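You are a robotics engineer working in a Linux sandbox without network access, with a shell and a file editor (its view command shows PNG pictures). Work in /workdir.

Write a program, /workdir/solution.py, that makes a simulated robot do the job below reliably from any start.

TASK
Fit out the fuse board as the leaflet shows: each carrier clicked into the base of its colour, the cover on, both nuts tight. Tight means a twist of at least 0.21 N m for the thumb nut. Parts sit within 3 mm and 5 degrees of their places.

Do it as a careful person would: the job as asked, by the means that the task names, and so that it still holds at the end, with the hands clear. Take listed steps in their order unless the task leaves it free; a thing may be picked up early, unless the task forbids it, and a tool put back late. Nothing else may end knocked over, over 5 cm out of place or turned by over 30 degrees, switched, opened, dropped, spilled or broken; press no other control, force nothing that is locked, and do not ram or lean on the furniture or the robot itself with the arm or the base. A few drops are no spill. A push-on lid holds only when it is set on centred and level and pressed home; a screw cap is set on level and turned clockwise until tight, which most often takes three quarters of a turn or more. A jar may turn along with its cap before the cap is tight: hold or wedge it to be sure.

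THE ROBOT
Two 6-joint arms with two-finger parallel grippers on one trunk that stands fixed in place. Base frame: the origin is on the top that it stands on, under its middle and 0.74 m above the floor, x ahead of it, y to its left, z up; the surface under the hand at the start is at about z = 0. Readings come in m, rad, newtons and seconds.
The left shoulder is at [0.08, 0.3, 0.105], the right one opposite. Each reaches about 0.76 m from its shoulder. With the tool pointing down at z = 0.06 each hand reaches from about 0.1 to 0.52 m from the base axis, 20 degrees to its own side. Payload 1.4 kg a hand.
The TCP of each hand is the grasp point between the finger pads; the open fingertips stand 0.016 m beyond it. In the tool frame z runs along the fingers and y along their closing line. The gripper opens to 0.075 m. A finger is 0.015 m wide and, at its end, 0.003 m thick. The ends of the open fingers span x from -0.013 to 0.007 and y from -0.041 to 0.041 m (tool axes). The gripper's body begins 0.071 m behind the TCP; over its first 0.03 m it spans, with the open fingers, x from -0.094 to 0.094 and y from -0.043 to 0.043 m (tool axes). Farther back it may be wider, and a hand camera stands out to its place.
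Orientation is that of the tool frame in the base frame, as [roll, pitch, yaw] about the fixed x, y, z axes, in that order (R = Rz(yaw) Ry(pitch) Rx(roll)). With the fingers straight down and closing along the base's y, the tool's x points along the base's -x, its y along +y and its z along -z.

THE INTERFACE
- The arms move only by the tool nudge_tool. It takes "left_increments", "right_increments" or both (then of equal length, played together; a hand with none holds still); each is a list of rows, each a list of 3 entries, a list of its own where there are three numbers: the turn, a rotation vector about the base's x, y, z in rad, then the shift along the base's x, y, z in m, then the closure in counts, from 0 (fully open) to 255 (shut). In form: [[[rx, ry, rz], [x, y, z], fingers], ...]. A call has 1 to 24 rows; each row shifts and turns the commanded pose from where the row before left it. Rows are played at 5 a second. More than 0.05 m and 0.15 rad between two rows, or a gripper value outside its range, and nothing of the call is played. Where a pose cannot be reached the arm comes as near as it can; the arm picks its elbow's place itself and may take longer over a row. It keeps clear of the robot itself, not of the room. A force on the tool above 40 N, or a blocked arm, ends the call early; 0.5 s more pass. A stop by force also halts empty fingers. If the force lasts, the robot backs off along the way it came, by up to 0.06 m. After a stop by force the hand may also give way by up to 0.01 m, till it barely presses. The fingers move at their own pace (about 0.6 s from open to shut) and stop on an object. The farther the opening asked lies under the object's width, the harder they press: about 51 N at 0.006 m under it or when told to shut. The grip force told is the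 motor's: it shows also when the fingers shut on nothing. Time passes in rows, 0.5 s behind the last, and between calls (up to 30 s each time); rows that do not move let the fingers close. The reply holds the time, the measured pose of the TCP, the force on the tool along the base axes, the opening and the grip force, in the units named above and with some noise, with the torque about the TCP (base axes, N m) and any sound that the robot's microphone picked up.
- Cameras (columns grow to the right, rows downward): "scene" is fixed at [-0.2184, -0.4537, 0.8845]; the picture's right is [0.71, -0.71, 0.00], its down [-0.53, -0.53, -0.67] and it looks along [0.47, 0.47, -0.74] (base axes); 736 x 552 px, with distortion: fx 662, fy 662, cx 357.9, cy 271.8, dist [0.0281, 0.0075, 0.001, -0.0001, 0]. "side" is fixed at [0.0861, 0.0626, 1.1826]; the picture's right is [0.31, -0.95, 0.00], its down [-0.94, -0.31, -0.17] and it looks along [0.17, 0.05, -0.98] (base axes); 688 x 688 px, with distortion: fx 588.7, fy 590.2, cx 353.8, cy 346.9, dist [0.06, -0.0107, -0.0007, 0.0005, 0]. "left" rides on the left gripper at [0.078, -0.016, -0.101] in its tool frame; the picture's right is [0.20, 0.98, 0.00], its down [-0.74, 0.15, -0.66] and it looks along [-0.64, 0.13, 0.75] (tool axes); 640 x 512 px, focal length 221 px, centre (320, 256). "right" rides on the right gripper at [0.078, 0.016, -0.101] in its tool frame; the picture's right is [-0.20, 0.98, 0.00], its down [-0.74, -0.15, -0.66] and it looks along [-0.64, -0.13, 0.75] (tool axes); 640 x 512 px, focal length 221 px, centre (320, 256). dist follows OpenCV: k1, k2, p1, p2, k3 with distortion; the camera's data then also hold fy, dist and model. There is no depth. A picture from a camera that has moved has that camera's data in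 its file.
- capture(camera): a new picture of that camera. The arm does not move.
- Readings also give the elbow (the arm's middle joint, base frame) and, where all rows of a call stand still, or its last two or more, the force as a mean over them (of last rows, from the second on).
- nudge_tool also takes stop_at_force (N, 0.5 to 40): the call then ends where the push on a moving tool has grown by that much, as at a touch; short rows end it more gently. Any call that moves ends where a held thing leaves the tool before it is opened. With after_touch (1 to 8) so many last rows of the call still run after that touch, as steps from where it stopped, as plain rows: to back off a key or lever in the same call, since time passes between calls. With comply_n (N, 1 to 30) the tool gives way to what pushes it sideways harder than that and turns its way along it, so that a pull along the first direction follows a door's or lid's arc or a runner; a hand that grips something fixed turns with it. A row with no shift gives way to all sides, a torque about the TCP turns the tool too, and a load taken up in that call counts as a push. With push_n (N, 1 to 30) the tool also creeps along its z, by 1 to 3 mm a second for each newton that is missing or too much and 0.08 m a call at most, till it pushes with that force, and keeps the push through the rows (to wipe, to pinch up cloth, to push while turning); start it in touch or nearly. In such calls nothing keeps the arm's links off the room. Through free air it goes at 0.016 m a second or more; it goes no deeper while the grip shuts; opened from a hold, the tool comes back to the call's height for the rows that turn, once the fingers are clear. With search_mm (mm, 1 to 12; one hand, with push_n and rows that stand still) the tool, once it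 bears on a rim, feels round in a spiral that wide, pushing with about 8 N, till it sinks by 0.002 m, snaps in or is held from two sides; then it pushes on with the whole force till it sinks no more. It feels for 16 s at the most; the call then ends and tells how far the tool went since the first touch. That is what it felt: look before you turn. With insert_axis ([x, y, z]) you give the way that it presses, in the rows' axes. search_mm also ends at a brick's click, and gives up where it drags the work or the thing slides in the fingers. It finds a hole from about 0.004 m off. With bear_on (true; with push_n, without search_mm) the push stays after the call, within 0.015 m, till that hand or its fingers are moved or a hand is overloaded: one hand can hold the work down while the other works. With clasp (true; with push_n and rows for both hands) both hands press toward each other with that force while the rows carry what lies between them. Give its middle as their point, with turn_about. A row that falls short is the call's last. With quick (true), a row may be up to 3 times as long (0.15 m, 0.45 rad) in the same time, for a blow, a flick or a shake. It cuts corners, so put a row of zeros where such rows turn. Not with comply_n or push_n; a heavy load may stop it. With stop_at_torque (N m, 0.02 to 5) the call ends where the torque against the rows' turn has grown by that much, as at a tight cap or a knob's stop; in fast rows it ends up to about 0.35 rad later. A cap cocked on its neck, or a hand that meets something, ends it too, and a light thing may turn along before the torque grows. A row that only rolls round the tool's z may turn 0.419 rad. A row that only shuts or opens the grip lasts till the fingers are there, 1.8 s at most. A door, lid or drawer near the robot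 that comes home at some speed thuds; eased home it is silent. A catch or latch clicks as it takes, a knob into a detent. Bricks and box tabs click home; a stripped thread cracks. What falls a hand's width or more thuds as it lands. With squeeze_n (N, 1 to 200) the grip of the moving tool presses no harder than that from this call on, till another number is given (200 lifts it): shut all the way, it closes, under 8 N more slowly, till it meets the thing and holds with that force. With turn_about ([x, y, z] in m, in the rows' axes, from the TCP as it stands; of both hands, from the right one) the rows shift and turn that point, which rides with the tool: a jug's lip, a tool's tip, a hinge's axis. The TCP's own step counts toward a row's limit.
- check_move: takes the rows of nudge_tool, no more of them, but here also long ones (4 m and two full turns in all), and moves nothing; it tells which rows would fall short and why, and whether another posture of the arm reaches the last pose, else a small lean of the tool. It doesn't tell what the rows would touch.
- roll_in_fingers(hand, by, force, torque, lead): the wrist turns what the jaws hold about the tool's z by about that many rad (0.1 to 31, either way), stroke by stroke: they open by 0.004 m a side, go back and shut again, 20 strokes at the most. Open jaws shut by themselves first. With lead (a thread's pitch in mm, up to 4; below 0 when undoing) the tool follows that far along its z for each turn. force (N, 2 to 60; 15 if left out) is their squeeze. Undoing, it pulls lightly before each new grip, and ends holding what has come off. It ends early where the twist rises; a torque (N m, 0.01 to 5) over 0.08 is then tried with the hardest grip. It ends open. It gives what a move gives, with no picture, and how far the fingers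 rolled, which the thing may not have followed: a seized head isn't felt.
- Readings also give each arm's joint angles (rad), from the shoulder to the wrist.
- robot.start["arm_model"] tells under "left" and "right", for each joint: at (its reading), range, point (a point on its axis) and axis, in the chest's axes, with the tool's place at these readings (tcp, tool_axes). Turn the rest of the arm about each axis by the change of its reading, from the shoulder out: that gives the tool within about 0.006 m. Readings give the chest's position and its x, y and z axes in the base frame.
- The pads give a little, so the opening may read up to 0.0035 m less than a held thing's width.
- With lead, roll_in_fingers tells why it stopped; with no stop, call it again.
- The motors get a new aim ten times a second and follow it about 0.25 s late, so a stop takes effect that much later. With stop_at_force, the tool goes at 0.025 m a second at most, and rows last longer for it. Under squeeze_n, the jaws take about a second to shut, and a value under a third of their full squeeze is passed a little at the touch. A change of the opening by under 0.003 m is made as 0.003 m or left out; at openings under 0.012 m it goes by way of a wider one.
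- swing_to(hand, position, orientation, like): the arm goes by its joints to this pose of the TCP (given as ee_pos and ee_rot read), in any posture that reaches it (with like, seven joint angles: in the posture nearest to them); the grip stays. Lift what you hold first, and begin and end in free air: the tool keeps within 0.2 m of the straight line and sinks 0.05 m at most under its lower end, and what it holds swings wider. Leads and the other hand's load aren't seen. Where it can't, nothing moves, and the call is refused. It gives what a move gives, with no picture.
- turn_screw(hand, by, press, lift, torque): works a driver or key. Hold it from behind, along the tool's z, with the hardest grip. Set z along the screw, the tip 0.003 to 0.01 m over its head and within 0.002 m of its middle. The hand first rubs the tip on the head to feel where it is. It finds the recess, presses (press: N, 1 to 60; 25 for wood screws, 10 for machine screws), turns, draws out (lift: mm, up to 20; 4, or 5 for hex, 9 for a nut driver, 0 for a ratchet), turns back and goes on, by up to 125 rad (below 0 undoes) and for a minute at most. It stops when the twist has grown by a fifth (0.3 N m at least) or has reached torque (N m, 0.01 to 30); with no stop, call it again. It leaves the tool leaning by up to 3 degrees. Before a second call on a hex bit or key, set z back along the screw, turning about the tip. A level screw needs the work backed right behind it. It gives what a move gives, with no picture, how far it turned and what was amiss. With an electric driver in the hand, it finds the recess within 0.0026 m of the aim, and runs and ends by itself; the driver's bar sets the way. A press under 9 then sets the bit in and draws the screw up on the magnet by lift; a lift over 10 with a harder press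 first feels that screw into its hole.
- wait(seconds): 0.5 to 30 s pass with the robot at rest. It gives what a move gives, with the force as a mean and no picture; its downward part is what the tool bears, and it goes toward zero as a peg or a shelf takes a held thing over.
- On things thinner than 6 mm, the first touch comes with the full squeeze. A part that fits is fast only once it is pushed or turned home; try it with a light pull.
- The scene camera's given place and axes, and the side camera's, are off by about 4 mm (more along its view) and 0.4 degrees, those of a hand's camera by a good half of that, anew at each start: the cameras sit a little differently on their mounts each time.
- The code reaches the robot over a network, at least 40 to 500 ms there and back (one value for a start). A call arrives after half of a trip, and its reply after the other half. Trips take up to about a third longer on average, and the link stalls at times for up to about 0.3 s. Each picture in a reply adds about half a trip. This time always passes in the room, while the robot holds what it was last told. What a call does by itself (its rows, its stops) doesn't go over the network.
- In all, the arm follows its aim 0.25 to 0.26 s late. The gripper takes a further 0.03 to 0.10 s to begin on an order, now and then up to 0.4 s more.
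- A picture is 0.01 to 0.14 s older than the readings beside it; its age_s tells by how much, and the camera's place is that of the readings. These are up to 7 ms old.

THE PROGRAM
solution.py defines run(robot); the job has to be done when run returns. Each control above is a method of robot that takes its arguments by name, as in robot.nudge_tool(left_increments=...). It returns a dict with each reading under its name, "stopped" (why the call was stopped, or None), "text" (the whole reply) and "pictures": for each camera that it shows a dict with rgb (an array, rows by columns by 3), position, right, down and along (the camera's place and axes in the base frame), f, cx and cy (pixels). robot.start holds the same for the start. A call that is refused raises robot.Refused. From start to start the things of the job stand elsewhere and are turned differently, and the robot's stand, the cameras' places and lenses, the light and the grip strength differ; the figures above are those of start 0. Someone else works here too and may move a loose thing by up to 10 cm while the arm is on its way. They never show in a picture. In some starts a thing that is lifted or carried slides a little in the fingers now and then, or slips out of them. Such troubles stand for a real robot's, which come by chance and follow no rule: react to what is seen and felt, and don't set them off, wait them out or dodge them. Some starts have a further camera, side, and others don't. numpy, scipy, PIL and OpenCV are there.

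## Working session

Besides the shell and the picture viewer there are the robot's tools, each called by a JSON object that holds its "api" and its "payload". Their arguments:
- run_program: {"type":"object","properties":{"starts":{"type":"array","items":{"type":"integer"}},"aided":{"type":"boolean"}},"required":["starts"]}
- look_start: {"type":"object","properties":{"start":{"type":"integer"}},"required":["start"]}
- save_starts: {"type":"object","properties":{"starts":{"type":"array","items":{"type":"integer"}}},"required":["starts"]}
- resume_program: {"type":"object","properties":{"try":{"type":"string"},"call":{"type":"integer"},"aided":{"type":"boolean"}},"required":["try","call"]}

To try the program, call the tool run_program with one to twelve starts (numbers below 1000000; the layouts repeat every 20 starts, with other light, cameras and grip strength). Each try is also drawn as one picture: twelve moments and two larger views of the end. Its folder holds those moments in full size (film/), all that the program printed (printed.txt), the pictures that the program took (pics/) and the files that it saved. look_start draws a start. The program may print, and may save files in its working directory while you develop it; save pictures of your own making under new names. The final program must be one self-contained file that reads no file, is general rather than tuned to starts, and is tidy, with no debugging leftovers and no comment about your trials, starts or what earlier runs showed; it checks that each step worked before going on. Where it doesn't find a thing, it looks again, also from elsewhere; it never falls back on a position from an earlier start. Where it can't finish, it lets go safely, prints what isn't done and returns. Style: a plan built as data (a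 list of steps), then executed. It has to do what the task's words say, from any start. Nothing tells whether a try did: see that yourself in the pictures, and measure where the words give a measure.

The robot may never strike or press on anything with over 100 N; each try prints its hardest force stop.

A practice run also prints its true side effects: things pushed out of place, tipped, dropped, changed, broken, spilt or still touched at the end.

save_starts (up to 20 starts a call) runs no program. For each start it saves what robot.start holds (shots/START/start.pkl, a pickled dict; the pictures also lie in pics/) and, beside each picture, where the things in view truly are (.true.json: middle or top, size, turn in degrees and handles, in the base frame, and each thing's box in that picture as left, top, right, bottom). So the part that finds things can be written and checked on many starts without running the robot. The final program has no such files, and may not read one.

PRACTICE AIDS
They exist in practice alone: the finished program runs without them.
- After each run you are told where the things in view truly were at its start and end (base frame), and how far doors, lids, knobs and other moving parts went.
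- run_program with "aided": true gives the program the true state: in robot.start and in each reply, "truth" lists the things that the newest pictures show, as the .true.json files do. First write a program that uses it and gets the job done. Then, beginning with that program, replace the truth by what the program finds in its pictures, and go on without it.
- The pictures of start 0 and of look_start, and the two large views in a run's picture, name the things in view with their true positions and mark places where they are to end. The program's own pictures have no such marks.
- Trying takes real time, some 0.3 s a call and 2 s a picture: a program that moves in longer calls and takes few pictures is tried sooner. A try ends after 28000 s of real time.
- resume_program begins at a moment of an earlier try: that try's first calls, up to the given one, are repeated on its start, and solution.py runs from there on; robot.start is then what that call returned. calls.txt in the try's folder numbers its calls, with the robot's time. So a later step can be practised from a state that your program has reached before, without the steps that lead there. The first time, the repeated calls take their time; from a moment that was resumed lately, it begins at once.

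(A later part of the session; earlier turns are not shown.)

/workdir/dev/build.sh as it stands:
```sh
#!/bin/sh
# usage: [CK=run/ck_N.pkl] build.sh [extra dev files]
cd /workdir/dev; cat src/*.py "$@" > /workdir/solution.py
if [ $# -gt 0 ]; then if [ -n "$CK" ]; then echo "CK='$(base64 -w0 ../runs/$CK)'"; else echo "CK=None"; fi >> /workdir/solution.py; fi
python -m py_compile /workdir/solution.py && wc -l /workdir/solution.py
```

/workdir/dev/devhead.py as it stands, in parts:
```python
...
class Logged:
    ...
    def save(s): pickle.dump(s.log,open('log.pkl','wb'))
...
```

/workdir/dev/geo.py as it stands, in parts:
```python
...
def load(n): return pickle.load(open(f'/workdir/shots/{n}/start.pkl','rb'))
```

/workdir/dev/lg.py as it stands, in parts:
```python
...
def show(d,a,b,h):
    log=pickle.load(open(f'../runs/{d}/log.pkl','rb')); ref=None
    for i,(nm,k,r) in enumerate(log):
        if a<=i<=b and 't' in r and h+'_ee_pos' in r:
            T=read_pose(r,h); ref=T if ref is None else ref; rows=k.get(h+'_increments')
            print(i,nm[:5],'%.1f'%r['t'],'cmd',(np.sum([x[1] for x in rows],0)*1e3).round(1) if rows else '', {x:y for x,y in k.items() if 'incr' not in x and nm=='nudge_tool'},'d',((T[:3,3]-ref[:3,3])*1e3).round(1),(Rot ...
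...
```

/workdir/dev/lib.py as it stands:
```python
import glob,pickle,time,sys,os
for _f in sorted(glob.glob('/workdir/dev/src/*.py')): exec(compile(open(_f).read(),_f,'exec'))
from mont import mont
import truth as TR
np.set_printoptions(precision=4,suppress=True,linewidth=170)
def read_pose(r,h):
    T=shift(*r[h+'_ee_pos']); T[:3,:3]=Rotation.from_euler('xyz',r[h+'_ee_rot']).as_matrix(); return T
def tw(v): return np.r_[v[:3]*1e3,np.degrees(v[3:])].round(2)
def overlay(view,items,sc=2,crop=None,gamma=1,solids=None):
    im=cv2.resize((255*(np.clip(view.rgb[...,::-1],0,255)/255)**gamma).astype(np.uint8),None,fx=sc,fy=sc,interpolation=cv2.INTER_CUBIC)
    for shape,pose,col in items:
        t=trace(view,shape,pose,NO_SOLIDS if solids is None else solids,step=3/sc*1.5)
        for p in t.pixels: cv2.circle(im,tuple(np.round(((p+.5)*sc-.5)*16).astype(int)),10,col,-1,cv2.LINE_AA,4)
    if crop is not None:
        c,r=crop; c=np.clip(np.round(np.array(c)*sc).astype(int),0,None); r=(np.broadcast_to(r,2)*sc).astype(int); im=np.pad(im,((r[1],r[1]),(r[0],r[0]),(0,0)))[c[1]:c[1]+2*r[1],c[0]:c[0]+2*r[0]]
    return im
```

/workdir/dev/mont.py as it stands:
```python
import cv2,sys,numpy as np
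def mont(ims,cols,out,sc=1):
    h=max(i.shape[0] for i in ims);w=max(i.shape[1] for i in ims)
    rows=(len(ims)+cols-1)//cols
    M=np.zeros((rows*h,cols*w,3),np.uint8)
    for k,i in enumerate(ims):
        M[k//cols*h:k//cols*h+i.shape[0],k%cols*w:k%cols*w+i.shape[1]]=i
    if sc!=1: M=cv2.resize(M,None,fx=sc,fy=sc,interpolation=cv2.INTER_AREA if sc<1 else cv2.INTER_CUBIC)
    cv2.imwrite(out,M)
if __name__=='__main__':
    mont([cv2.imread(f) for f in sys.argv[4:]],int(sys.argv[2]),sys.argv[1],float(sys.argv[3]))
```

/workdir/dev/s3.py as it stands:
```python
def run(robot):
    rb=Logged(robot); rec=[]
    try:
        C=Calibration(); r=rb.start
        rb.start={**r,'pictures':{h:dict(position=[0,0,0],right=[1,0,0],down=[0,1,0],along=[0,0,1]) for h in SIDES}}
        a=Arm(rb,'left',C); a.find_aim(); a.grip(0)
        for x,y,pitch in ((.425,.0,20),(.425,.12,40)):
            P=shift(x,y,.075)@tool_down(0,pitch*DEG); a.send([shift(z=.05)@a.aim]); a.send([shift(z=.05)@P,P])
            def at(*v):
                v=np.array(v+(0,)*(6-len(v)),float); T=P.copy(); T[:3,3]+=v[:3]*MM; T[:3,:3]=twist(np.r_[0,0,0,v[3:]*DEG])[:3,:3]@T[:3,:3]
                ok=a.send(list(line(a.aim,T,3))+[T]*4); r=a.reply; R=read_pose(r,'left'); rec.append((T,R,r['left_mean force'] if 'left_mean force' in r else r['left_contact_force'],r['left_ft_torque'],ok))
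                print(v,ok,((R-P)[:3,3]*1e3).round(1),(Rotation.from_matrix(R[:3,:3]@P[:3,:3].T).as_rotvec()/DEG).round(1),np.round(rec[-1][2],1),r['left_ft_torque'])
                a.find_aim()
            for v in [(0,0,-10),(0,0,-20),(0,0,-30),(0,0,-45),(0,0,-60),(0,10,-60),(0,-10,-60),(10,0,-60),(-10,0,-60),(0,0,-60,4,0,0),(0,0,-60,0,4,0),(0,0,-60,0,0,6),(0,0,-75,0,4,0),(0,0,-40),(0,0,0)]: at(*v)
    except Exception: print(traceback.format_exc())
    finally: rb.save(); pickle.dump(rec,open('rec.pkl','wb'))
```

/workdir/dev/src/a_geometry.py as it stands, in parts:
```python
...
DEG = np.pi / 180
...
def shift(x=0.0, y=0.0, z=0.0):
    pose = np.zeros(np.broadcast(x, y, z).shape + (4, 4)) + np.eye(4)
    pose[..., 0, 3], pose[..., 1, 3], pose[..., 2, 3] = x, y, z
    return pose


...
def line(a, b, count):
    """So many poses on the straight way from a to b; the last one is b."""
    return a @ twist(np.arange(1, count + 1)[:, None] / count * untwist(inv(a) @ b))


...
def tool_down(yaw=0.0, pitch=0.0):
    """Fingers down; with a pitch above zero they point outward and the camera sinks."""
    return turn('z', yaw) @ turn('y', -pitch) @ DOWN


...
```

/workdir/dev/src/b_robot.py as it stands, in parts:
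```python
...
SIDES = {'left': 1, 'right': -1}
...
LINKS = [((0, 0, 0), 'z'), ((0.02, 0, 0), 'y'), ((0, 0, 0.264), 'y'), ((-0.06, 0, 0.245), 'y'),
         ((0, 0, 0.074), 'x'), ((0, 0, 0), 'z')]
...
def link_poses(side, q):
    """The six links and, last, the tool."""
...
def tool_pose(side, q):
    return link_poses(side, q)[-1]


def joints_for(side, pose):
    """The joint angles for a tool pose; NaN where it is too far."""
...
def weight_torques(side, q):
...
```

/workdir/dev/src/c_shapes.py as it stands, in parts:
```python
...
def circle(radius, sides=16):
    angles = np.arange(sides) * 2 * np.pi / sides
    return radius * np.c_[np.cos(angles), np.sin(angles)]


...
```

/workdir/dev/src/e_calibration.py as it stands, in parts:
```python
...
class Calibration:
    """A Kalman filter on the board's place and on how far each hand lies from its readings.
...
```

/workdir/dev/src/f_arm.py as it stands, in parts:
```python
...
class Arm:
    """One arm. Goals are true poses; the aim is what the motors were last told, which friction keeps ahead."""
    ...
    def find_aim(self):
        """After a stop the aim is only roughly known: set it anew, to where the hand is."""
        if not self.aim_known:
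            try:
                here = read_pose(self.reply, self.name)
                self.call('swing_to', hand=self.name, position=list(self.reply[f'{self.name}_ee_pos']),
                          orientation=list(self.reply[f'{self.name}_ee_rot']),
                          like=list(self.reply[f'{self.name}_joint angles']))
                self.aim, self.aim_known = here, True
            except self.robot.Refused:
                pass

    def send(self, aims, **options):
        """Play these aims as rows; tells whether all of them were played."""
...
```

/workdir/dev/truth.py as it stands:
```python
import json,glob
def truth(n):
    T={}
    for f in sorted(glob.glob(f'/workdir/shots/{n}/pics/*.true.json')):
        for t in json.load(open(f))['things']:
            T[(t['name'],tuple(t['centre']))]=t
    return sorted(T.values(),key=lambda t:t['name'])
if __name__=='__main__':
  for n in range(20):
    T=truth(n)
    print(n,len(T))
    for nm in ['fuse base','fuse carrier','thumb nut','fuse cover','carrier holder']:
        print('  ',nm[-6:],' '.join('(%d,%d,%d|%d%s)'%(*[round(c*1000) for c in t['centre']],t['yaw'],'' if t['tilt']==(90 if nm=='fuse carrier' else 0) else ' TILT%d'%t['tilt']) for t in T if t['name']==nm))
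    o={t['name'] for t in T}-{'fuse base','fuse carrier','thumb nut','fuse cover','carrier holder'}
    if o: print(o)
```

{"api": "resume_program", "payload": {"try": "010_start0", "call": 125}}

```text
start 0: the program ran to its end; ended at 308 s after 36 calls; force stops 0; side effects: none; picture: runs/011_start0/film.png
truly, at the start (base frame, m): fuse base middle [0.328, 0.2, 0.012], turned -174.0 degrees; fuse base middle [0.317, 0.031, 0.012], turned 106.0 degrees; fuse base middle [0.258, 0.14, 0.012], turned 115.0 degrees; fuse base middle [0.465, 0.286, 0.012], turned 13.0 degrees; fuse base middle [0.227, 0.194, 0.012], turned 94.0 degrees; fuse base middle [0.263, 0.279, 0.012], turned 80.0 degrees; fuse cover middle [0.346, 0.507, 0.032], turned 164.0 degrees; fuse carrier middle [0.189, -0.115, 0.011], turned 2.0 degrees; fuse carrier middle [0.313, -0.052, 0.011], turned -38.0 degrees; fuse carrier middle [0.225, -0.043, 0.011], turned 3.0 degrees; fuse carrier middle [0.184, 0.104, 0.011], turned 55.0 degrees; fuse carrier middle [0.354, -0.403, 0.011], turned 87.0 degrees; fuse carrier middle [0.139, -0.042, 0.011], turned -41.0 degrees; thumb nut middle [0.191, -0.318, 0.008], turned 20.0 degrees; thumb nut middle [0.121, -0.183, 0.008], turned 101.0 degrees; carrier holder middle [0.375, -0.235, 0.01], turned -90.0 degrees
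truly, at the end (base frame, m): fuse base middle [0.483, 0.147, 0.044], turned -90.0 degrees; fuse base middle [0.48, 0.108, 0.049], turned 90.0 degrees; fuse base middle [0.258, 0.14, 0.012], turned 115.0 degrees; fuse base middle [0.465, 0.286, 0.012], turned 13.0 degrees; fuse base middle [0.227, 0.194, 0.012], turned 94.0 degrees; fuse base middle [0.263, 0.279, 0.012], turned 80.0 degrees; fuse cover middle [0.346, 0.507, 0.032], turned 164.0 degrees; fuse carrier middle [0.189, -0.115, 0.011], turned 2.0 degrees; fuse carrier middle [0.313, -0.052, 0.011], turned -38.0 degrees; fuse carrier middle [0.225, -0.043, 0.011], turned 3.0 degrees; fuse carrier middle [0.184, 0.104, 0.011], turned 55.0 degrees; fuse carrier middle [0.354, -0.403, 0.011], turned 87.0 degrees; fuse carrier middle [0.139, -0.042, 0.011], turned -41.0 degrees; thumb nut middle [0.191, -0.318, 0.008], turned 20.0 degrees; thumb nut middle [0.121, -0.183, 0.008], turned 101.0 degrees; leaflet middle [0.668, 0.072, 0.133], turned -91.0 degrees
 0.] True [ -2.4  -0.5 -17.8] [-0.8 -0.8 -1.1] [-9.3  4.6 12.6] [0.02, -0.08, 0.03]
[-10.   0. -60.   0.   0.   0.] True [ -5.   -1.9 -17.7] [-2.1 -2.9 -0.7] [-0.7  0.5 15.1] [0.1, 0.09, -0.05]
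[  0.   0. -60.   4.   0.   0.] True [ -3.1  -1.3 -17.8] [ 2.  -1.9 -0.8] [-6.6  4.6 12.4] [-0.1, 0.03, 0.01]
[  0.   0. -60.   0.   4.   0.] True [ -2.2  -0.7 -17.4] [-1.3  1.5 -0.6] [-4.4  2.1 14.1] [0.12, -0.01, 0.03]
[  0.   0. -60.   0.   0.   6.] True [ -2.5  -0.5 -17.5] [-1.5 -1.4  4.4] [-2.   0.9 14.3] [0.12, 0.14, -0.02]
[  0.   0. -75.   0.   4.   0.] True [ -2.2  -1.  -18.2] [-1.5  0.8 -0.6] [-6.8  4.  17.7] [0.08, 0.0, 0.07]
[  0.   0. -40.   0.   0.   0.] True [ -2.8  -1.5 -16.6] [-1.1 -0.2 -0.7] [ 0.3 -0.5  9. ] [0.05, 0.14, 0.0]
[0. 0. 0. 0. 0. 0.] True [-2.  -2.3  3.1] [-0.9  0.2 -0.4] [-3.6  3.3 -1.6] [-0.07, -0.01, -0.03]
[  0.   0. -10.   0.   0.   0.] True [-1.5 -3.2 -3.2] [-0.7  0.  -0.1] [ 0.  -0.1  1.6] [0.0, 0.09, 0.01]
[  0.   0. -20.   0.   0.   0.] True [ -1.1  -2.5 -14.7] [-0.6  0.1 -0.1] [ 0.2 -0.6  1.4] [-0.03, 0.03, 0.0]
[  0.   0. -30.   0.   0.   0.] True [ -0.3  -2.7 -19.2] [-0.6  0.1 -0.1] [-2.3 -0.1  5.8] [0.01, 0.11, 0.02]
[  0.   0. -45.   0.   0.   0.] True [ -0.4  -3.  -20.2] [-0.5 -1.1 -0.3] [-6.9  0.9 14.2] [0.0, 0.16, 0.02]
[  0.   0. -60.   0.   0.   0.] True [ -0.7  -3.2 -21.2] [-0.5 -2.2 -0.4] [-12.6   2.4  21.4] [0.03, 0.16, 0.05]
[  0.  10. -60.   0.   0.   0.] True [ -0.4  -2.2 -21.2] [-1.4 -3.2 -1.4] [-13.6  -0.1  20.4] [0.12, 0.11, 0.11]
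[  0. -10. -60.   0.   0.   0.] True [ -1.   -4.7 -22.5] [ 1.6 -3.1 -0.7] [-16.9   6.4  20.2] [-0.03, 0.02, -0.02]
[ 10.   0. -60.   0.   0.   0.] True [  1.1  -3.9 -23.1] [ 0.8 -2.1 -1.4] [-19.    3.1  21. ] [0.03, -0.01, 0.09]
[-10.   0. -60.   0.   0.   0.] True [ -0.2  -4.4 -21.4] [-0.5 -4.5 -0.5] [-8.7  2.4 17.4] [0.06, 0.14, -0.04]
[  0.   0. -60.   4.   0.   0.] True [  0.3  -4.8 -21.8] [ 3.2 -3.9 -0.6] [-15.3   4.1  18.1] [-0.09, -0.01, 0.03]
[  0.   0. -60.   0.   4.   0.] True [  1.1  -4.6 -21.1] [ 0.5 -0.2 -0.9] [-14.2   3.1  17.6] [0.1, -0.06, 0.04]
[  0.   0. -60.   0.   0.   6.] True [  0.9  -4.7 -21.4] [-0.  -2.8  4.7] [-10.3   1.7  18.1] [0.1, 0.17, -0.08]
[  0.   0. -75.   0.   4.   0.] True [  1.2  -4.4 -25.6] [ 0.4 -0.6 -0.3] [-18.3   4.3  23.2] [0.02, -0.05, 0.08]
[  0.   0. -40.   0.   0.   0.] True [  1.7  -4.  -20.1] [ 0.2 -1.5 -0.2] [-3.3 -0.8  9.6] [0.05, 0.06, 0.04]
[0. 0. 0. 0. 0. 0.] True [-2.4  1.5 -8.1] [1.1 0.5 0. ] [ 0.3 -0.7 -1.8] [0.0, -0.06, 0.01]
```

```bash
cd /workdir/dev && cat > t_k.py <<'E'
exec(open('lib.py').read())
def jac(side,q):
    L=link_poses(side,q); tip=L[-1][:3,3]; ax=np.array([L[j][:3,'xyz'.index(LINKS[j][1])] for j in range(6)])
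    return np.c_[np.cross(ax,tip-np.array([l[:3,3] for l in L[:6]])),ax].T
rec=pickle.load(open('../runs/011_start0/rec.pkl','rb'))
D=[];Tq=[]
for T,R,F,M,ok in rec:
    q=joints_for(1,R); D.append(joints_for(1,T)-q); Tq.append(-jac(1,q).T@np.r_[F,M])
D=np.array(D);Tq=np.array(Tq)
for j in range(6):
    A=np.c_[D[:,j],np.ones(len(D))]; c=np.linalg.lstsq(A,Tq[:,j],rcond=None)[0]; print(j+1,c.round(2),'res',np.std(A@c-Tq[:,j]).round(3),'range deg',(D[:,j].min()/DEG).round(1),(D[:,j].max()/DEG).round(1))
print(np.c_[D/DEG,Tq][15:24].round(2))
# free-motion lags from run 010
log=pickle.load(open('../runs/010_start0/log.pkl','rb')); aim={h:read_pose(log[0][2],h) for h in SIDES}; last={h:joints_for(s,aim[h]) for h,s in SIDES.items()}; L=[]
for nm,k,r in log[1:]:
    for h,s in SIDES.items():
        if nm=='swing_to' and k['hand']==h: aim[h]=shift(*k['position']); aim[h][:3,:3]=Rotation.from_euler('xyz',k['orientation']).as_matrix()
        if h+'_increments' in k:
            prev=aim[h].copy()
            for ro,d,c in k[h+'_increments']: prev=aim[h].copy(); aim[h][:3,:3]=Rotation.from_rotvec(ro).as_matrix()@aim[h][:3,:3]; aim[h][:3,3]+=d
            q=joints_for(s,read_pose(r,h))
            if 'push_n' not in k and h=='left': L.append(np.r_[q-last[h],joints_for(s,aim[h])-q,weight_torques(s,q),len(k[h+'_increments'])])
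        if h+'_ee_pos' in r: last[h]=joints_for(s,read_pose(r,h))
L=np.array(L)
for j in range(6):
    for nm,m in (('big+',L[:,j]>3*DEG),('big-',L[:,j]<-3*DEG),('sm+',(L[:,j]>.05*DEG)&(L[:,j]<DEG)),('sm-',(L[:,j]<-.05*DEG)&(L[:,j]>-DEG))):
        print(nm,np.percentile(L[m,6+j]/DEG,[15,50,85]).round(2),end=' ')
    print()
E
python t_k.py
```

```text
1 [62.62  0.1 ] res 0.207 range deg -0.2 1.9
2 [61.81  1.3 ] res 1.052 range deg -1.2 6.5
3 [82.27 -0.27] res 0.489 range deg -0.8 3.0
4 [13.73  0.45] res 0.801 range deg -5.4 0.5
5 [6.51 0.  ] res 0.14 range deg -0.9 3.0
6 [ 8.08 -0.  ] res 0.078 range deg -2.1 0.6
[[ 0.31  0.64  0.85 -1.32 -0.34  0.55  0.01  0.53  0.48  0.1   0.01  0.01]
 [ 0.16  0.52  0.69 -1.12 -0.46  0.42  0.19  0.57  0.64  0.26 -0.07  0.05]
 [ 0.12  0.87  1.63 -2.39 -0.49  0.39  0.43  2.03  1.26  0.09 -0.02  0.02]
 [ 0.46  2.83  2.19 -3.85  0.2   0.1   0.92  5.02  2.76  0.07  0.06 -0.02]
 [ 0.75  4.98  2.6  -5.4   0.74 -0.18  1.4   7.48  3.48 -0.26  0.19 -0.07]
 [ 1.76  4.93  2.16 -3.64  0.6  -0.02  2.39  7.11  3.37 -0.12 -0.19  0.04]
 [ 0.56  5.52  1.14 -4.21  2.32 -2.08  0.81  6.86  1.4  -1.45  0.59 -0.29]
 [ 1.87  5.73  1.16 -5.27  1.76 -0.71  2.28  7.2   1.66 -1.4   0.01 -0.08]
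 [ 0.53  4.17  2.36 -1.98  1.59 -1.29  0.76  6.14  3.23  0.16  0.36 -0.17]]
big+ [0.24 0.34 0.47] big- [-0.33 -0.2  -0.06] sm+ [-0.08  0.17  0.23] sm- [-0.34 -0.17  0.3 ] 
big+ [0.34 0.55 0.69] big- [-0.79 -0.62 -0.36] sm+ [-0.52  0.34  0.64] sm- [-0.94 -0.76 -0.27] 
big+ [0.19 0.44 0.67] big- [-0.95 -0.57 -0.08] sm+ [-0.5   0.26  0.58] sm- [-0.55 -0.34  0.05] 
big+ [0.52 0.65 0.81] big- [-1.19 -0.76 -0.47] sm+ [-0.01  0.37  0.45] sm- [-0.99 -0.55 -0.28] 
big+ [0.56 0.65 0.75] big- [-0.73 -0.54 -0.47] sm+ [-0.22  0.37  0.55] sm- [-0.51 -0.37 -0.22] 
big+ [0.27 0.49 0.64] big- [-0.51 -0.37 -0.06] sm+ [-0.03  0.17  0.4 ] sm- [-0.41 -0.17 -0.  ] 
```

```bash
cd /workdir/dev && cat > s3.py <<'E'
def run(robot):
    rb=Logged(robot); rec=[]
    try:
        C=Calibration(); r=rb.start; R=np.random.default_rng(1)
        for h in SIDES:
          a=Arm(rb,h,C); a.find_aim(); s=a.side
          a.send([shift(z=.05)@a.aim]); a.send([shift(.45,s*.2,.14)@tool_down(0,25*DEG)])
          q0=joints_for(s,a.aim)
          for i in range(70):
            q=joints_for(s,read_pose(a.reply,h)); lag=np.array([.27,.6,.5,.7,.6,.43])*DEG
            way=np.where(R.random(6)<.75,np.sign(q0-q),-np.sign(q0-q)); d=way*lag*R.uniform(0.2,2.2,6); T=tool_pose(s,q+d); prev=joints_for(s,a.aim)-q
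            n=(1,3)[i%2]; a.send(list(line(a.aim,T,n))); q1=joints_for(s,read_pose(a.reply,h))
            if i%5==0: a.send([T]*4)
            rec.append((s,n,prev,d,q1-q,joints_for(s,read_pose(a.reply,h))-q1))
    except Exception: print(traceback.format_exc())
    finally: rb.save(); pickle.dump(rec,open('rec.pkl','wb'))
E
./build.sh devhead.py s3.py
```

```text
1967 /workdir/solution.py
```

{"api": "run_program", "payload": {"starts": [0,104]}}

```text
start 0: the program ran to its end; ended at 184 s after 174 calls; force stops 0; side effects: none; picture: runs/012_start0/film.png
truly, at the start (base frame, m): fuse base middle [0.328, 0.2, 0.012], turned -174.0 degrees; fuse base middle [0.317, 0.031, 0.012], turned 106.0 degrees; fuse base middle [0.258, 0.14, 0.012], turned 115.0 degrees; fuse base middle [0.465, 0.286, 0.012], turned 13.0 degrees; fuse base middle [0.227, 0.194, 0.012], turned 94.0 degrees; fuse base middle [0.263, 0.279, 0.012], turned 80.0 degrees; fuse cover middle [0.346, 0.507, 0.032], turned 164.0 degrees; fuse carrier middle [0.189, -0.115, 0.011], turned 2.0 degrees; fuse carrier middle [0.313, -0.052, 0.011], turned -38.0 degrees; fuse carrier middle [0.225, -0.043, 0.011], turned 3.0 degrees; fuse carrier middle [0.184, 0.104, 0.011], turned 55.0 degrees; fuse carrier middle [0.354, -0.403, 0.011], turned 87.0 degrees; fuse carrier middle [0.139, -0.042, 0.011], turned -41.0 degrees; thumb nut middle [0.191, -0.318, 0.008], turned 20.0 degrees; thumb nut middle [0.121, -0.183, 0.008], turned 101.0 degrees; carrier holder middle [0.375, -0.235, 0.01], turned -90.0 degrees
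truly, at the end (base frame, m): fuse base middle [0.328, 0.2, 0.012], turned -174.0 degrees; fuse base middle [0.317, 0.031, 0.012], turned 106.0 degrees; fuse base middle [0.258, 0.14, 0.012], turned 115.0 degrees; fuse base middle [0.465, 0.286, 0.012], turned 13.0 degrees; fuse base middle [0.227, 0.194, 0.012], turned 94.0 degrees; fuse base middle [0.263, 0.279, 0.012], turned 80.0 degrees; fuse cover middle [0.346, 0.507, 0.032], turned 164.0 degrees; fuse carrier middle [0.189, -0.115, 0.011], turned 2.0 degrees; fuse carrier middle [0.313, -0.052, 0.011], turned -38.0 degrees; fuse carrier middle [0.225, -0.043, 0.011], turned 3.0 degrees; fuse carrier middle [0.184, 0.104, 0.011], turned 55.0 degrees; fuse carrier middle [0.354, -0.403, 0.011], turned 87.0 degrees; fuse carrier middle [0.139, -0.042, 0.011], turned -41.0 degrees; thumb nut middle [0.191, -0.318, 0.008], turned 20.0 degrees; thumb nut middle [0.121, -0.183, 0.008], turned 101.0 degrees; carrier holder middle [0.375, -0.235, 0.01], turned -90.0 degrees
   [2 2s] left hand out of reach, approached as far as the arm can: row 2 (row 2: joint 4 at its end (1 is at the shoulder); short by 0.016 m and 0.0 rad)
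   [89 94s] right hand out of reach, approached as far as the arm can: row 2 (row 2: joint 4 at its end (1 is at the shoulder); short by 0.026 m and 0.0 rad)
   [163 172s] right hand out of reach, approached as far as the arm can: row 1 (row 1: joint 4 at its end (1 is at the shoulder); short by 0.009 m and 0.017 rad)

start 104: the program ran to its end; ended at 239 s after 174 calls; force stops 0; side effects: none; picture: runs/012_start104/film.png
truly, at the start (base frame, m): fuse base middle [0.455, 0.275, 0.012], turned -155.0 degrees; fuse base middle [0.234, 0.202, 0.012], turned -106.0 degrees; fuse base middle [0.211, 0.109, 0.012], turned 165.0 degrees; fuse base middle [0.148, 0.01, 0.012], turned 119.0 degrees; fuse base middle [0.333, 0.362, 0.012], turned -107.0 degrees; fuse base middle [0.227, 0.324, 0.012], turned 159.0 degrees; fuse cover middle [0.132, 0.473, 0.032], turned 8.0 degrees; fuse carrier middle [0.381, -0.377, 0.011], turned -89.0 degrees; fuse carrier middle [0.178, -0.264, 0.011], turned 157.0 degrees; fuse carrier middle [0.449, -0.18, 0.011], turned -72.0 degrees; fuse carrier middle [0.208, -0.399, 0.011], turned 127.0 degrees; fuse carrier middle [0.243, 0.029, 0.011], turned 132.0 degrees; fuse carrier middle [0.175, -0.156, 0.011], turned 110.0 degrees; thumb nut middle [0.215, -0.096, 0.008], turned 108.0 degrees; thumb nut middle [0.282, -0.426, 0.008], turned 174.0 degrees; carrier holder middle [0.325, -0.235, 0.01], turned -90.0 degrees
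truly, at the end (base frame, m): fuse base middle [0.455, 0.275, 0.012], turned -155.0 degrees; fuse base middle [0.234, 0.202, 0.012], turned -106.0 degrees; fuse base middle [0.211, 0.109, 0.012], turned 165.0 degrees; fuse base middle [0.148, 0.01, 0.012], turned 119.0 degrees; fuse base middle [0.333, 0.362, 0.012], turned -107.0 degrees; fuse base middle [0.227, 0.324, 0.012], turned 159.0 degrees; fuse cover middle [0.132, 0.473, 0.032], turned 8.0 degrees; fuse carrier middle [0.381, -0.377, 0.011], turned -89.0 degrees; fuse carrier middle [0.178, -0.264, 0.011], turned 157.0 degrees; fuse carrier middle [0.449, -0.18, 0.011], turned -72.0 degrees; fuse carrier middle [0.208, -0.399, 0.011], turned 127.0 degrees; fuse carrier middle [0.243, 0.029, 0.011], turned 132.0 degrees; fuse carrier middle [0.175, -0.156, 0.011], turned 110.0 degrees; thumb nut middle [0.215, -0.096, 0.008], turned 108.0 degrees; thumb nut middle [0.282, -0.426, 0.008], turned 174.0 degrees; carrier holder middle [0.325, -0.235, 0.01], turned -90.0 degrees
   [2 2s] left hand out of reach, approached as far as the arm can: row 2 (row 2: joint 4 at its end (1 is at the shoulder); short by 0.018 m and 0.0 rad)
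   [89 121s] right hand out of reach, approached as far as the arm can: row 2 (row 2: joint 4 at its end (1 is at the shoulder); short by 0.025 m and 0.0 rad)
```

```bash
cd /workdir/dev && cat > t_k.py <<'E'
import pickle,numpy as np,cv2
from mont import mont
ims=[]
for d in ('012_start0','012_start104'):
    rec=pickle.load(open(f'../runs/{d}/rec.pkl','rb'))
    for j in range(6):
        im=np.full((200,200,3),255,np.uint8); P=lambda x,y:(int(100+x*60),int(100-y*60))
        for g in np.arange(-1.5,1.6,.5): cv2.line(im,P(g,-2),P(g,2),(225,)*3); cv2.line(im,P(-2,g),P(2,g),(225,)*3)
        for s,n,prev,dd,mv,cr in rec:
            cv2.circle(im,P(*np.degrees([dd[j],mv[j]])),2,((255,0,0) if n==1 else (0,0,255)) if s==1 else ((0,160,0) if n==1 else (0,160,255)),-1)
        ims.append(im)
    print(np.degrees(np.abs([r[5] for r in rec[::5]]).mean(0)).round(3))
mont(ims,6,'o.png')
E
python t_k.py
```

```text
[0.033 0.071 0.096 0.055 0.047 0.036]
[0.019 0.023 0.043 0.034 0.025 0.024]
```

View /workdir/dev/o.png

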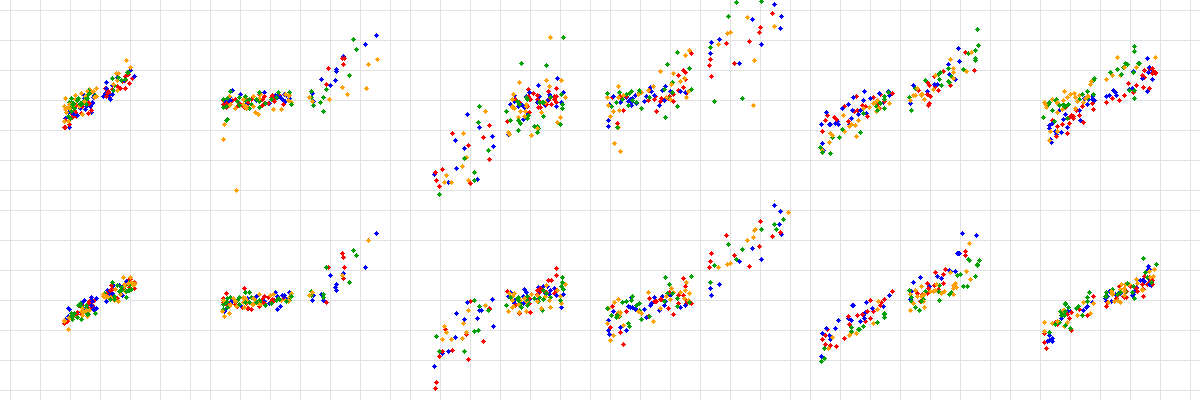

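```bash
cd /workdir/dev && wc -l src/*.py && cat src/a_geometry.py src/b_robot.py
```

```text
  166 src/a_geometry.py
  142 src/b_robot.py
  218 src/c_shapes.py
  219 src/d_vision.py
   95 src/e_calibration.py
  147 src/f_arm.py
  155 src/g_finding.py
  145 src/h_world.py
  181 src/i_looking.py
  238 src/j_planning.py
  111 src/k_handling.py
   58 src/l_fitting.py
   29 src/m_plan.py
 1904 total
"""Fit out the fuse board: six bases, six carriers, the cover and two thumb nuts.

Poses are 4 x 4 matrices in the robot's base frame, in metres and radians. Most helpers take
whole arrays of poses or joint angles as well.
"""
import functools
import itertools
from dataclasses import dataclass, field, replace

import cv2
import numpy as np
from scipy.sparse.csgraph import dijkstra
from scipy.spatial.transform import Rotation

MM = 1e-3
DEG = np.pi / 180
norm = np.linalg.norm


# ---------------------------------------------------------------------------- poses

def shift(x=0.0, y=0.0, z=0.0):
    pose = np.zeros(np.broadcast(x, y, z).shape + (4, 4)) + np.eye(4)
    pose[..., 0, 3], pose[..., 1, 3], pose[..., 2, 3] = x, y, z
    return pose


def along(vector):
    return shift(*np.moveaxis(vector, -1, 0))


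def turn(axis, angle):
    i, j = {'x': (1, 2), 'y': (2, 0), 'z': (0, 1)}[axis]
    pose = np.zeros(np.shape(angle) + (4, 4)) + np.eye(4)
    pose[..., i, i] = pose[..., j, j] = np.cos(angle)
    pose[..., j, i], pose[..., i, j] = np.sin(angle), -np.sin(angle)
    return pose


def twist(v):
    """The pose for a shift v[:3] and a rotation vector v[3:]."""
    v = np.asarray(v, float)
    pose = along(v[..., :3])
    pose[..., :3, :3] = Rotation.from_rotvec(v[..., 3:].reshape(-1, 3)).as_matrix().reshape(v.shape[:-1] + (3, 3))
    return pose


def untwist(pose):
    return np.concatenate([pose[..., :3, 3], Rotation.from_matrix(pose[..., :3, :3]).as_rotvec()], -1)


def inv(pose):
    return np.linalg.inv(pose)


def put(pose, points):
    """Points of a thing's own frame, in the frame that its pose is given in."""
    points = np.asarray(points, float)
    turned = points @ np.swapaxes(pose[..., :3, :3], -1, -2)
    return turned + (pose[..., None, :3, 3] if points.ndim > 1 else pose[..., :3, 3])


def line(a, b, count):
    """So many poses on the straight way from a to b; the last one is b."""
    return a @ twist(np.arange(1, count + 1)[:, None] / count * untwist(inv(a) @ b))


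def gap(a, b):
    """How far two poses lie apart: the distance and the angle."""
    v = untwist(inv(a) @ b)
    return norm(v[..., :3], axis=-1), norm(v[..., 3:], axis=-1)


def ramp(value, off, on):
    """0 at off, 1 at on, and level beyond them."""
    return np.clip((value - off) / (on - off), 0, 1)


def heading(pose):
    return np.arctan2(pose[1, 0], pose[0, 0])


def spread(xyz_mm, turns_deg):
    """How unsure a pose is along and about its own axes, as columns of one standard deviation."""
    sd = np.r_[np.broadcast_to(xyz_mm, 3) * MM, np.broadcast_to(turns_deg, 3) * DEG]
    return np.diag(sd)


def respread(columns, pose):
    """The same doubt, told for a frame that stands at this pose in the first one."""
    turns = columns[3:].T
    shifts = columns[:3].T + np.cross(turns, pose[:3, 3])
    return np.vstack([(shifts @ pose[:3, :3]).T, (turns @ pose[:3, :3]).T])


DOWN = turn('y', np.pi)


def tool_down(yaw=0.0, pitch=0.0):
    """Fingers down; with a pitch above zero they point outward and the camera sinks."""
    return turn('z', yaw) @ turn('y', -pitch) @ DOWN


# ---------------------------------------------------------------------------- solids
# A solid is six planes (outward normal, offset); a set of solids is an array of them.

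NO_SOLIDS = np.zeros((0, 6, 4))
NO_BALLS = np.zeros((0, 4))


def box(xs, ys, zs):
    planes = np.zeros((1, 6, 4))
    for axis, (low, high) in enumerate((xs, ys, zs)):
        planes[0, 2 * axis, [axis, 3]] = -1, low
        planes[0, 2 * axis + 1, [axis, 3]] = 1, -high
    return planes


def centred(*sizes):
    return [(-size / 2, size / 2) for size in sizes]


def join(*solids):
    return np.concatenate([NO_SOLIDS, *solids])


def moved(pose, solids):
    return solids @ inv(pose)


def grown(solids, by):
    return solids - np.array([0, 0, 0, by])


def distances(points, solids):
    """The distance of each point from the nearest solid, a little short near corners."""
    if not len(solids):
        return np.full(points.shape[:-1], np.inf)
    planes = np.swapaxes(solids, 0, 1).reshape(-1, 4)
    beyond = points @ planes[:, :3].T + planes[:, 3]
    return beyond.reshape(points.shape[:-1] + (6, -1)).max(-2).min(-1)


def clearance(balls, solids):
    """How near a set of balls (x, y, z, radius) comes to the solids."""
    return (distances(balls[..., :3], solids) - balls[..., 3]).min(-1)


def hidden(eye, points, solids):
    """Which of the points a solid hides from the eye."""
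    outside = solids[..., :3] @ eye + solids[..., 3]
    rate = np.einsum('spk,nk->nsp', solids[..., :3], points - eye) + 1e-12
    crossing = -outside / rate
    enters = np.where(rate < 0, crossing, 0).max(2, initial=0)
    leaves = np.where(rate > 0, crossing, 1).min(2, initial=1)
    return (enters < leaves).any(1)


def skin(xs, ys, zs, step):
    """Points on the faces of a box, at most a step apart."""
    ticks = [np.linspace(low, high, int(np.ceil((high - low) / step)) + 1) for low, high in (xs, ys, zs)]
    grid = np.stack(np.meshgrid(*ticks, indexing='ij'), -1)
    outer = np.ones(grid.shape[:3], bool)
    outer[1:-1, 1:-1, 1:-1] = False
    return grid[outer]


# ---------------------------------------------------------------------------- the robot's build

SIDES = {'left': 1, 'right': -1}
SHOULDER = np.array([0.06, 0.3, 0.105])
LINKS = [((0, 0, 0), 'z'), ((0.02, 0, 0), 'y'), ((0, 0, 0.264), 'y'), ((-0.06, 0, 0.245), 'y'),
         ((0, 0, 0.074), 'x'), ((0, 0, 0), 'z')]
WRIST_TO_TCP = np.array([0.044, 0, 0.1663])
LOWEST = np.array([-2.58, -1.535, 0.30, -1.535, -1.535, -2.059])
HIGHEST = np.array([2.58, 2.059, 3.054, 1.535, 1.535, 2.059])
MASSES = [(1, 1.4, (0, 0, 0.132)), (2, 0.95, (-0.055, 0, 0.12)), (3, 0.45, (-0.03, 0, 0.055)),
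          (4, 0.35, (0, 0, 0)), (5, 0.8, (0.005, 0, 0.075))]
FULL_OPENING = 0.0752

# Cuts through a finger, from its tip back: z, the x of its back edge, its thickness.
FINGER_CUTS = [(0.016, -0.007, 0.003), (0.0, -0.016, 0.005), (-0.025, -0.040, 0.014),
               (-0.050, -0.075, 0.024), (-0.071, -0.094, 0.026)]
FINGER_FRONT = 0.007
UPPER_ARM = box((-0.036, 0.036), (-0.042, 0.042), (-0.036, 0.30))
PALM = (-0.094, 0.012), (-0.043, 0.043), (-0.10, -0.071)


def link_poses(side, q):
    """The six links and, last, the tool."""
    pose, poses = shift(*SHOULDER * (1, side, 1)), []
    for (step, axis), angle in zip(LINKS, np.moveaxis(q, -1, 0)):
        pose = pose @ shift(*step) @ turn(axis, angle)
        poses.append(pose)
    return poses + [pose @ shift(*WRIST_TO_TCP)]


def tool_pose(side, q):
    return link_poses(side, q)[-1]


def joints_for(side, pose):
    """The joint angles for a tool pose; NaN where it is too far."""
    wrist = pose[..., :3, 3] - pose[..., :3, :3] @ WRIST_TO_TCP - SHOULDER * (1, side, 1)
    swing = np.arctan2(wrist[..., 1], wrist[..., 0])
    cos, sin = np.cos(swing)[..., None], np.sin(swing)[..., None]
    out = cos * pose[..., 0, :3] + sin * pose[..., 1, :3]
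    across = cos * pose[..., 1, :3] - sin * pose[..., 0, :3]
    dip = np.arctan2(out[..., 2], pose[..., 2, 2]) % (2 * np.pi)
    hub = LINKS[4][0][2]
    ahead = np.hypot(wrist[..., 0], wrist[..., 1]) - LINKS[1][0][0] - hub * np.sin(dip)
    up = wrist[..., 2] - hub * np.cos(dip)
    upper, fore = norm(LINKS[2][0]), norm(LINKS[3][0])
    with np.errstate(invalid='ignore'):
        bend = np.arccos((ahead ** 2 + up ** 2 - upper ** 2 - fore ** 2) / (2 * upper * fore))
    lift = np.arctan2(ahead, up) - np.arctan2(fore * np.sin(bend), upper + fore * np.cos(bend))
    elbow = bend + np.arctan2(-LINKS[3][0][0], LINKS[3][0][2])
    return np.stack([swing, lift, elbow, dip - lift - elbow, np.arcsin(np.clip(-across[..., 2], -1, 1)),
                     np.arctan2(across[..., 0], across[..., 1])], -1)


def posture(side, swing, reach, height, pitch):
    """Joint angles that hold the tool in the arm's own plane; a swing above zero is toward the other arm."""
    foot = shift(SHOULDER[0], side * SHOULDER[1]) @ turn('z', -side * swing)
    return joints_for(side, foot @ shift(reach, 0, height) @ tool_down(0, pitch))


def slack(q):
    """How far the joints are from their nearest limit; below zero for a pose out of reach."""
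    return np.nan_to_num(np.minimum(q - LOWEST, HIGHEST - q).min(-1), nan=-9)


def weight_torques(side, q):
    links, torques = link_poses(side, q), np.zeros(q.shape)
    for link, mass, centre in MASSES:
        centre = put(links[link], centre)
        for joint in range(link + 1):
            axis = links[joint][..., :3, 'xyz'.index(LINKS[joint][1])]
            lever = centre - links[joint][..., :3, 3]
            torques[..., joint] += 9.81 * mass * (axis[..., 1] * lever[..., 0] - axis[..., 0] * lever[..., 1])
    return torques


def hand_solids(opening):
    """The fingers and the palm, in the tool frame."""
    solids = [box(*PALM)]
    for (z0, back0, thick0), (z1, back1, thick1) in zip(FINGER_CUTS, FINGER_CUTS[1:]):
        planes = box((0, FINGER_FRONT), (opening / 2, 0), (z1, z0))
        back, outer = (back1 - back0) / (z1 - z0), (thick1 - thick0) / (z1 - z0)
        planes[0, 0] = -1, 0, back, back0 - back * z0
        planes[0, 3] = 0, 1, -outer, outer * z0 - thick0 - opening / 2
        planes /= norm(planes[..., :3], axis=-1, keepdims=True)
        solids += [planes, planes * (1, -1, 1, 1)]
    return join(*solids)


def wrist_solids(side):
    """The camera and the wrist, in the tool frame."""
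    return join(box((-0.01, 0.10), np.add((-0.02, 0.02), -0.016 * side), (-0.14, -0.088)),
                box((-0.084, -0.004), (-0.04, 0.04), (-0.21, -0.10)))


@functools.cache
def hand_balls(side, opening_mm):
    """The hand as balls (x, y, z, radius) in the tool frame: fingers, palm, camera and wrist."""
    cuts, points = np.array(FINGER_CUTS)[::-1], []
    for z in (0.016, 0.011, 0.005, -0.002, -0.01, -0.02, -0.03, -0.042, -0.055, -0.07):
        back, thick = (np.interp(z, cuts[:, 0], cuts[:, k]) for k in (1, 2))
        for x in np.linspace(back, FINGER_FRONT, 2 + int((FINGER_FRONT - back) / 0.012)):
            points += [(x, sign * (opening_mm * MM / 2 + y), z, 0) for sign in (-1, 1) for y in (0, thick)]
    points += [(x, y, -0.088, 0.02) for x in np.linspace(-0.081, -0.001, 5) for y in np.linspace(-0.03, 0.03, 4)]
    points += [(x, -0.016 * side, -0.128 + 0.2 * x, 0.011) for x in (0.0, 0.02, 0.04, 0.06)]
    points += [(0.081, -0.016 * side, -0.106, 0.021)]
    points += [(-WRIST_TO_TCP[0], 0, z, 0.04) for z in (-0.115, -0.145, -0.175)]
    return np.array(points)


def put_balls(pose, balls):
    centres = put(pose, balls[..., :3])
    return np.concatenate([centres, np.broadcast_to(balls[..., 3:], centres.shape[:-1] + (1,))], -1)


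def arm_balls(side, q):
    """The arm from the shoulder to the wrist as balls in the base frame."""
    links = link_poses(side, q)
    balls = {1: [(0, 0, z, 0.045) for z in np.linspace(0.06, 0.264, 5)],
             2: [(-0.06, 0, z, 0.042) for z in np.linspace(0, 0.245, 6)],
             3: [(-0.03, 0, 0.06, 0.055)]}
    return np.concatenate([put_balls(links[k], np.array(balls[k])) for k in balls], -2)


def arm_solids(side, q, opening, seat):
    """The whole arm but for its foot, in the base frame."""
    links = link_poses(side, q)
    return join(moved(links[1], UPPER_ARM),
                moved(links[2], box((-0.10, -0.02), (-0.042, 0.042), (-0.04, 0.28))),
                moved(links[3], box((-0.08, 0.03), (-0.04, 0.04), (-0.03, 0.11))),
                moved(links[6] @ seat, join(hand_solids(opening), wrist_solids(side))))


def foot_solids(side):
    return moved(shift(SHOULDER[0], side * SHOULDER[1]),
                 join(box((-0.04, 0.04), (-0.10, 0.10), (0, 0.012)), box((-0.045, 0.05), (-0.048, 0.048), (0, 0.15))))


TABLE = box(*centred(4, 4), (-1, 0))
MAST = join(box(*centred(0.11, 0.11), (0, 0.07)),
            moved(shift(z=0.05) @ turn('y', -17 * DEG), box(*centred(0.06, 0.06), (0, 1.2))))
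```

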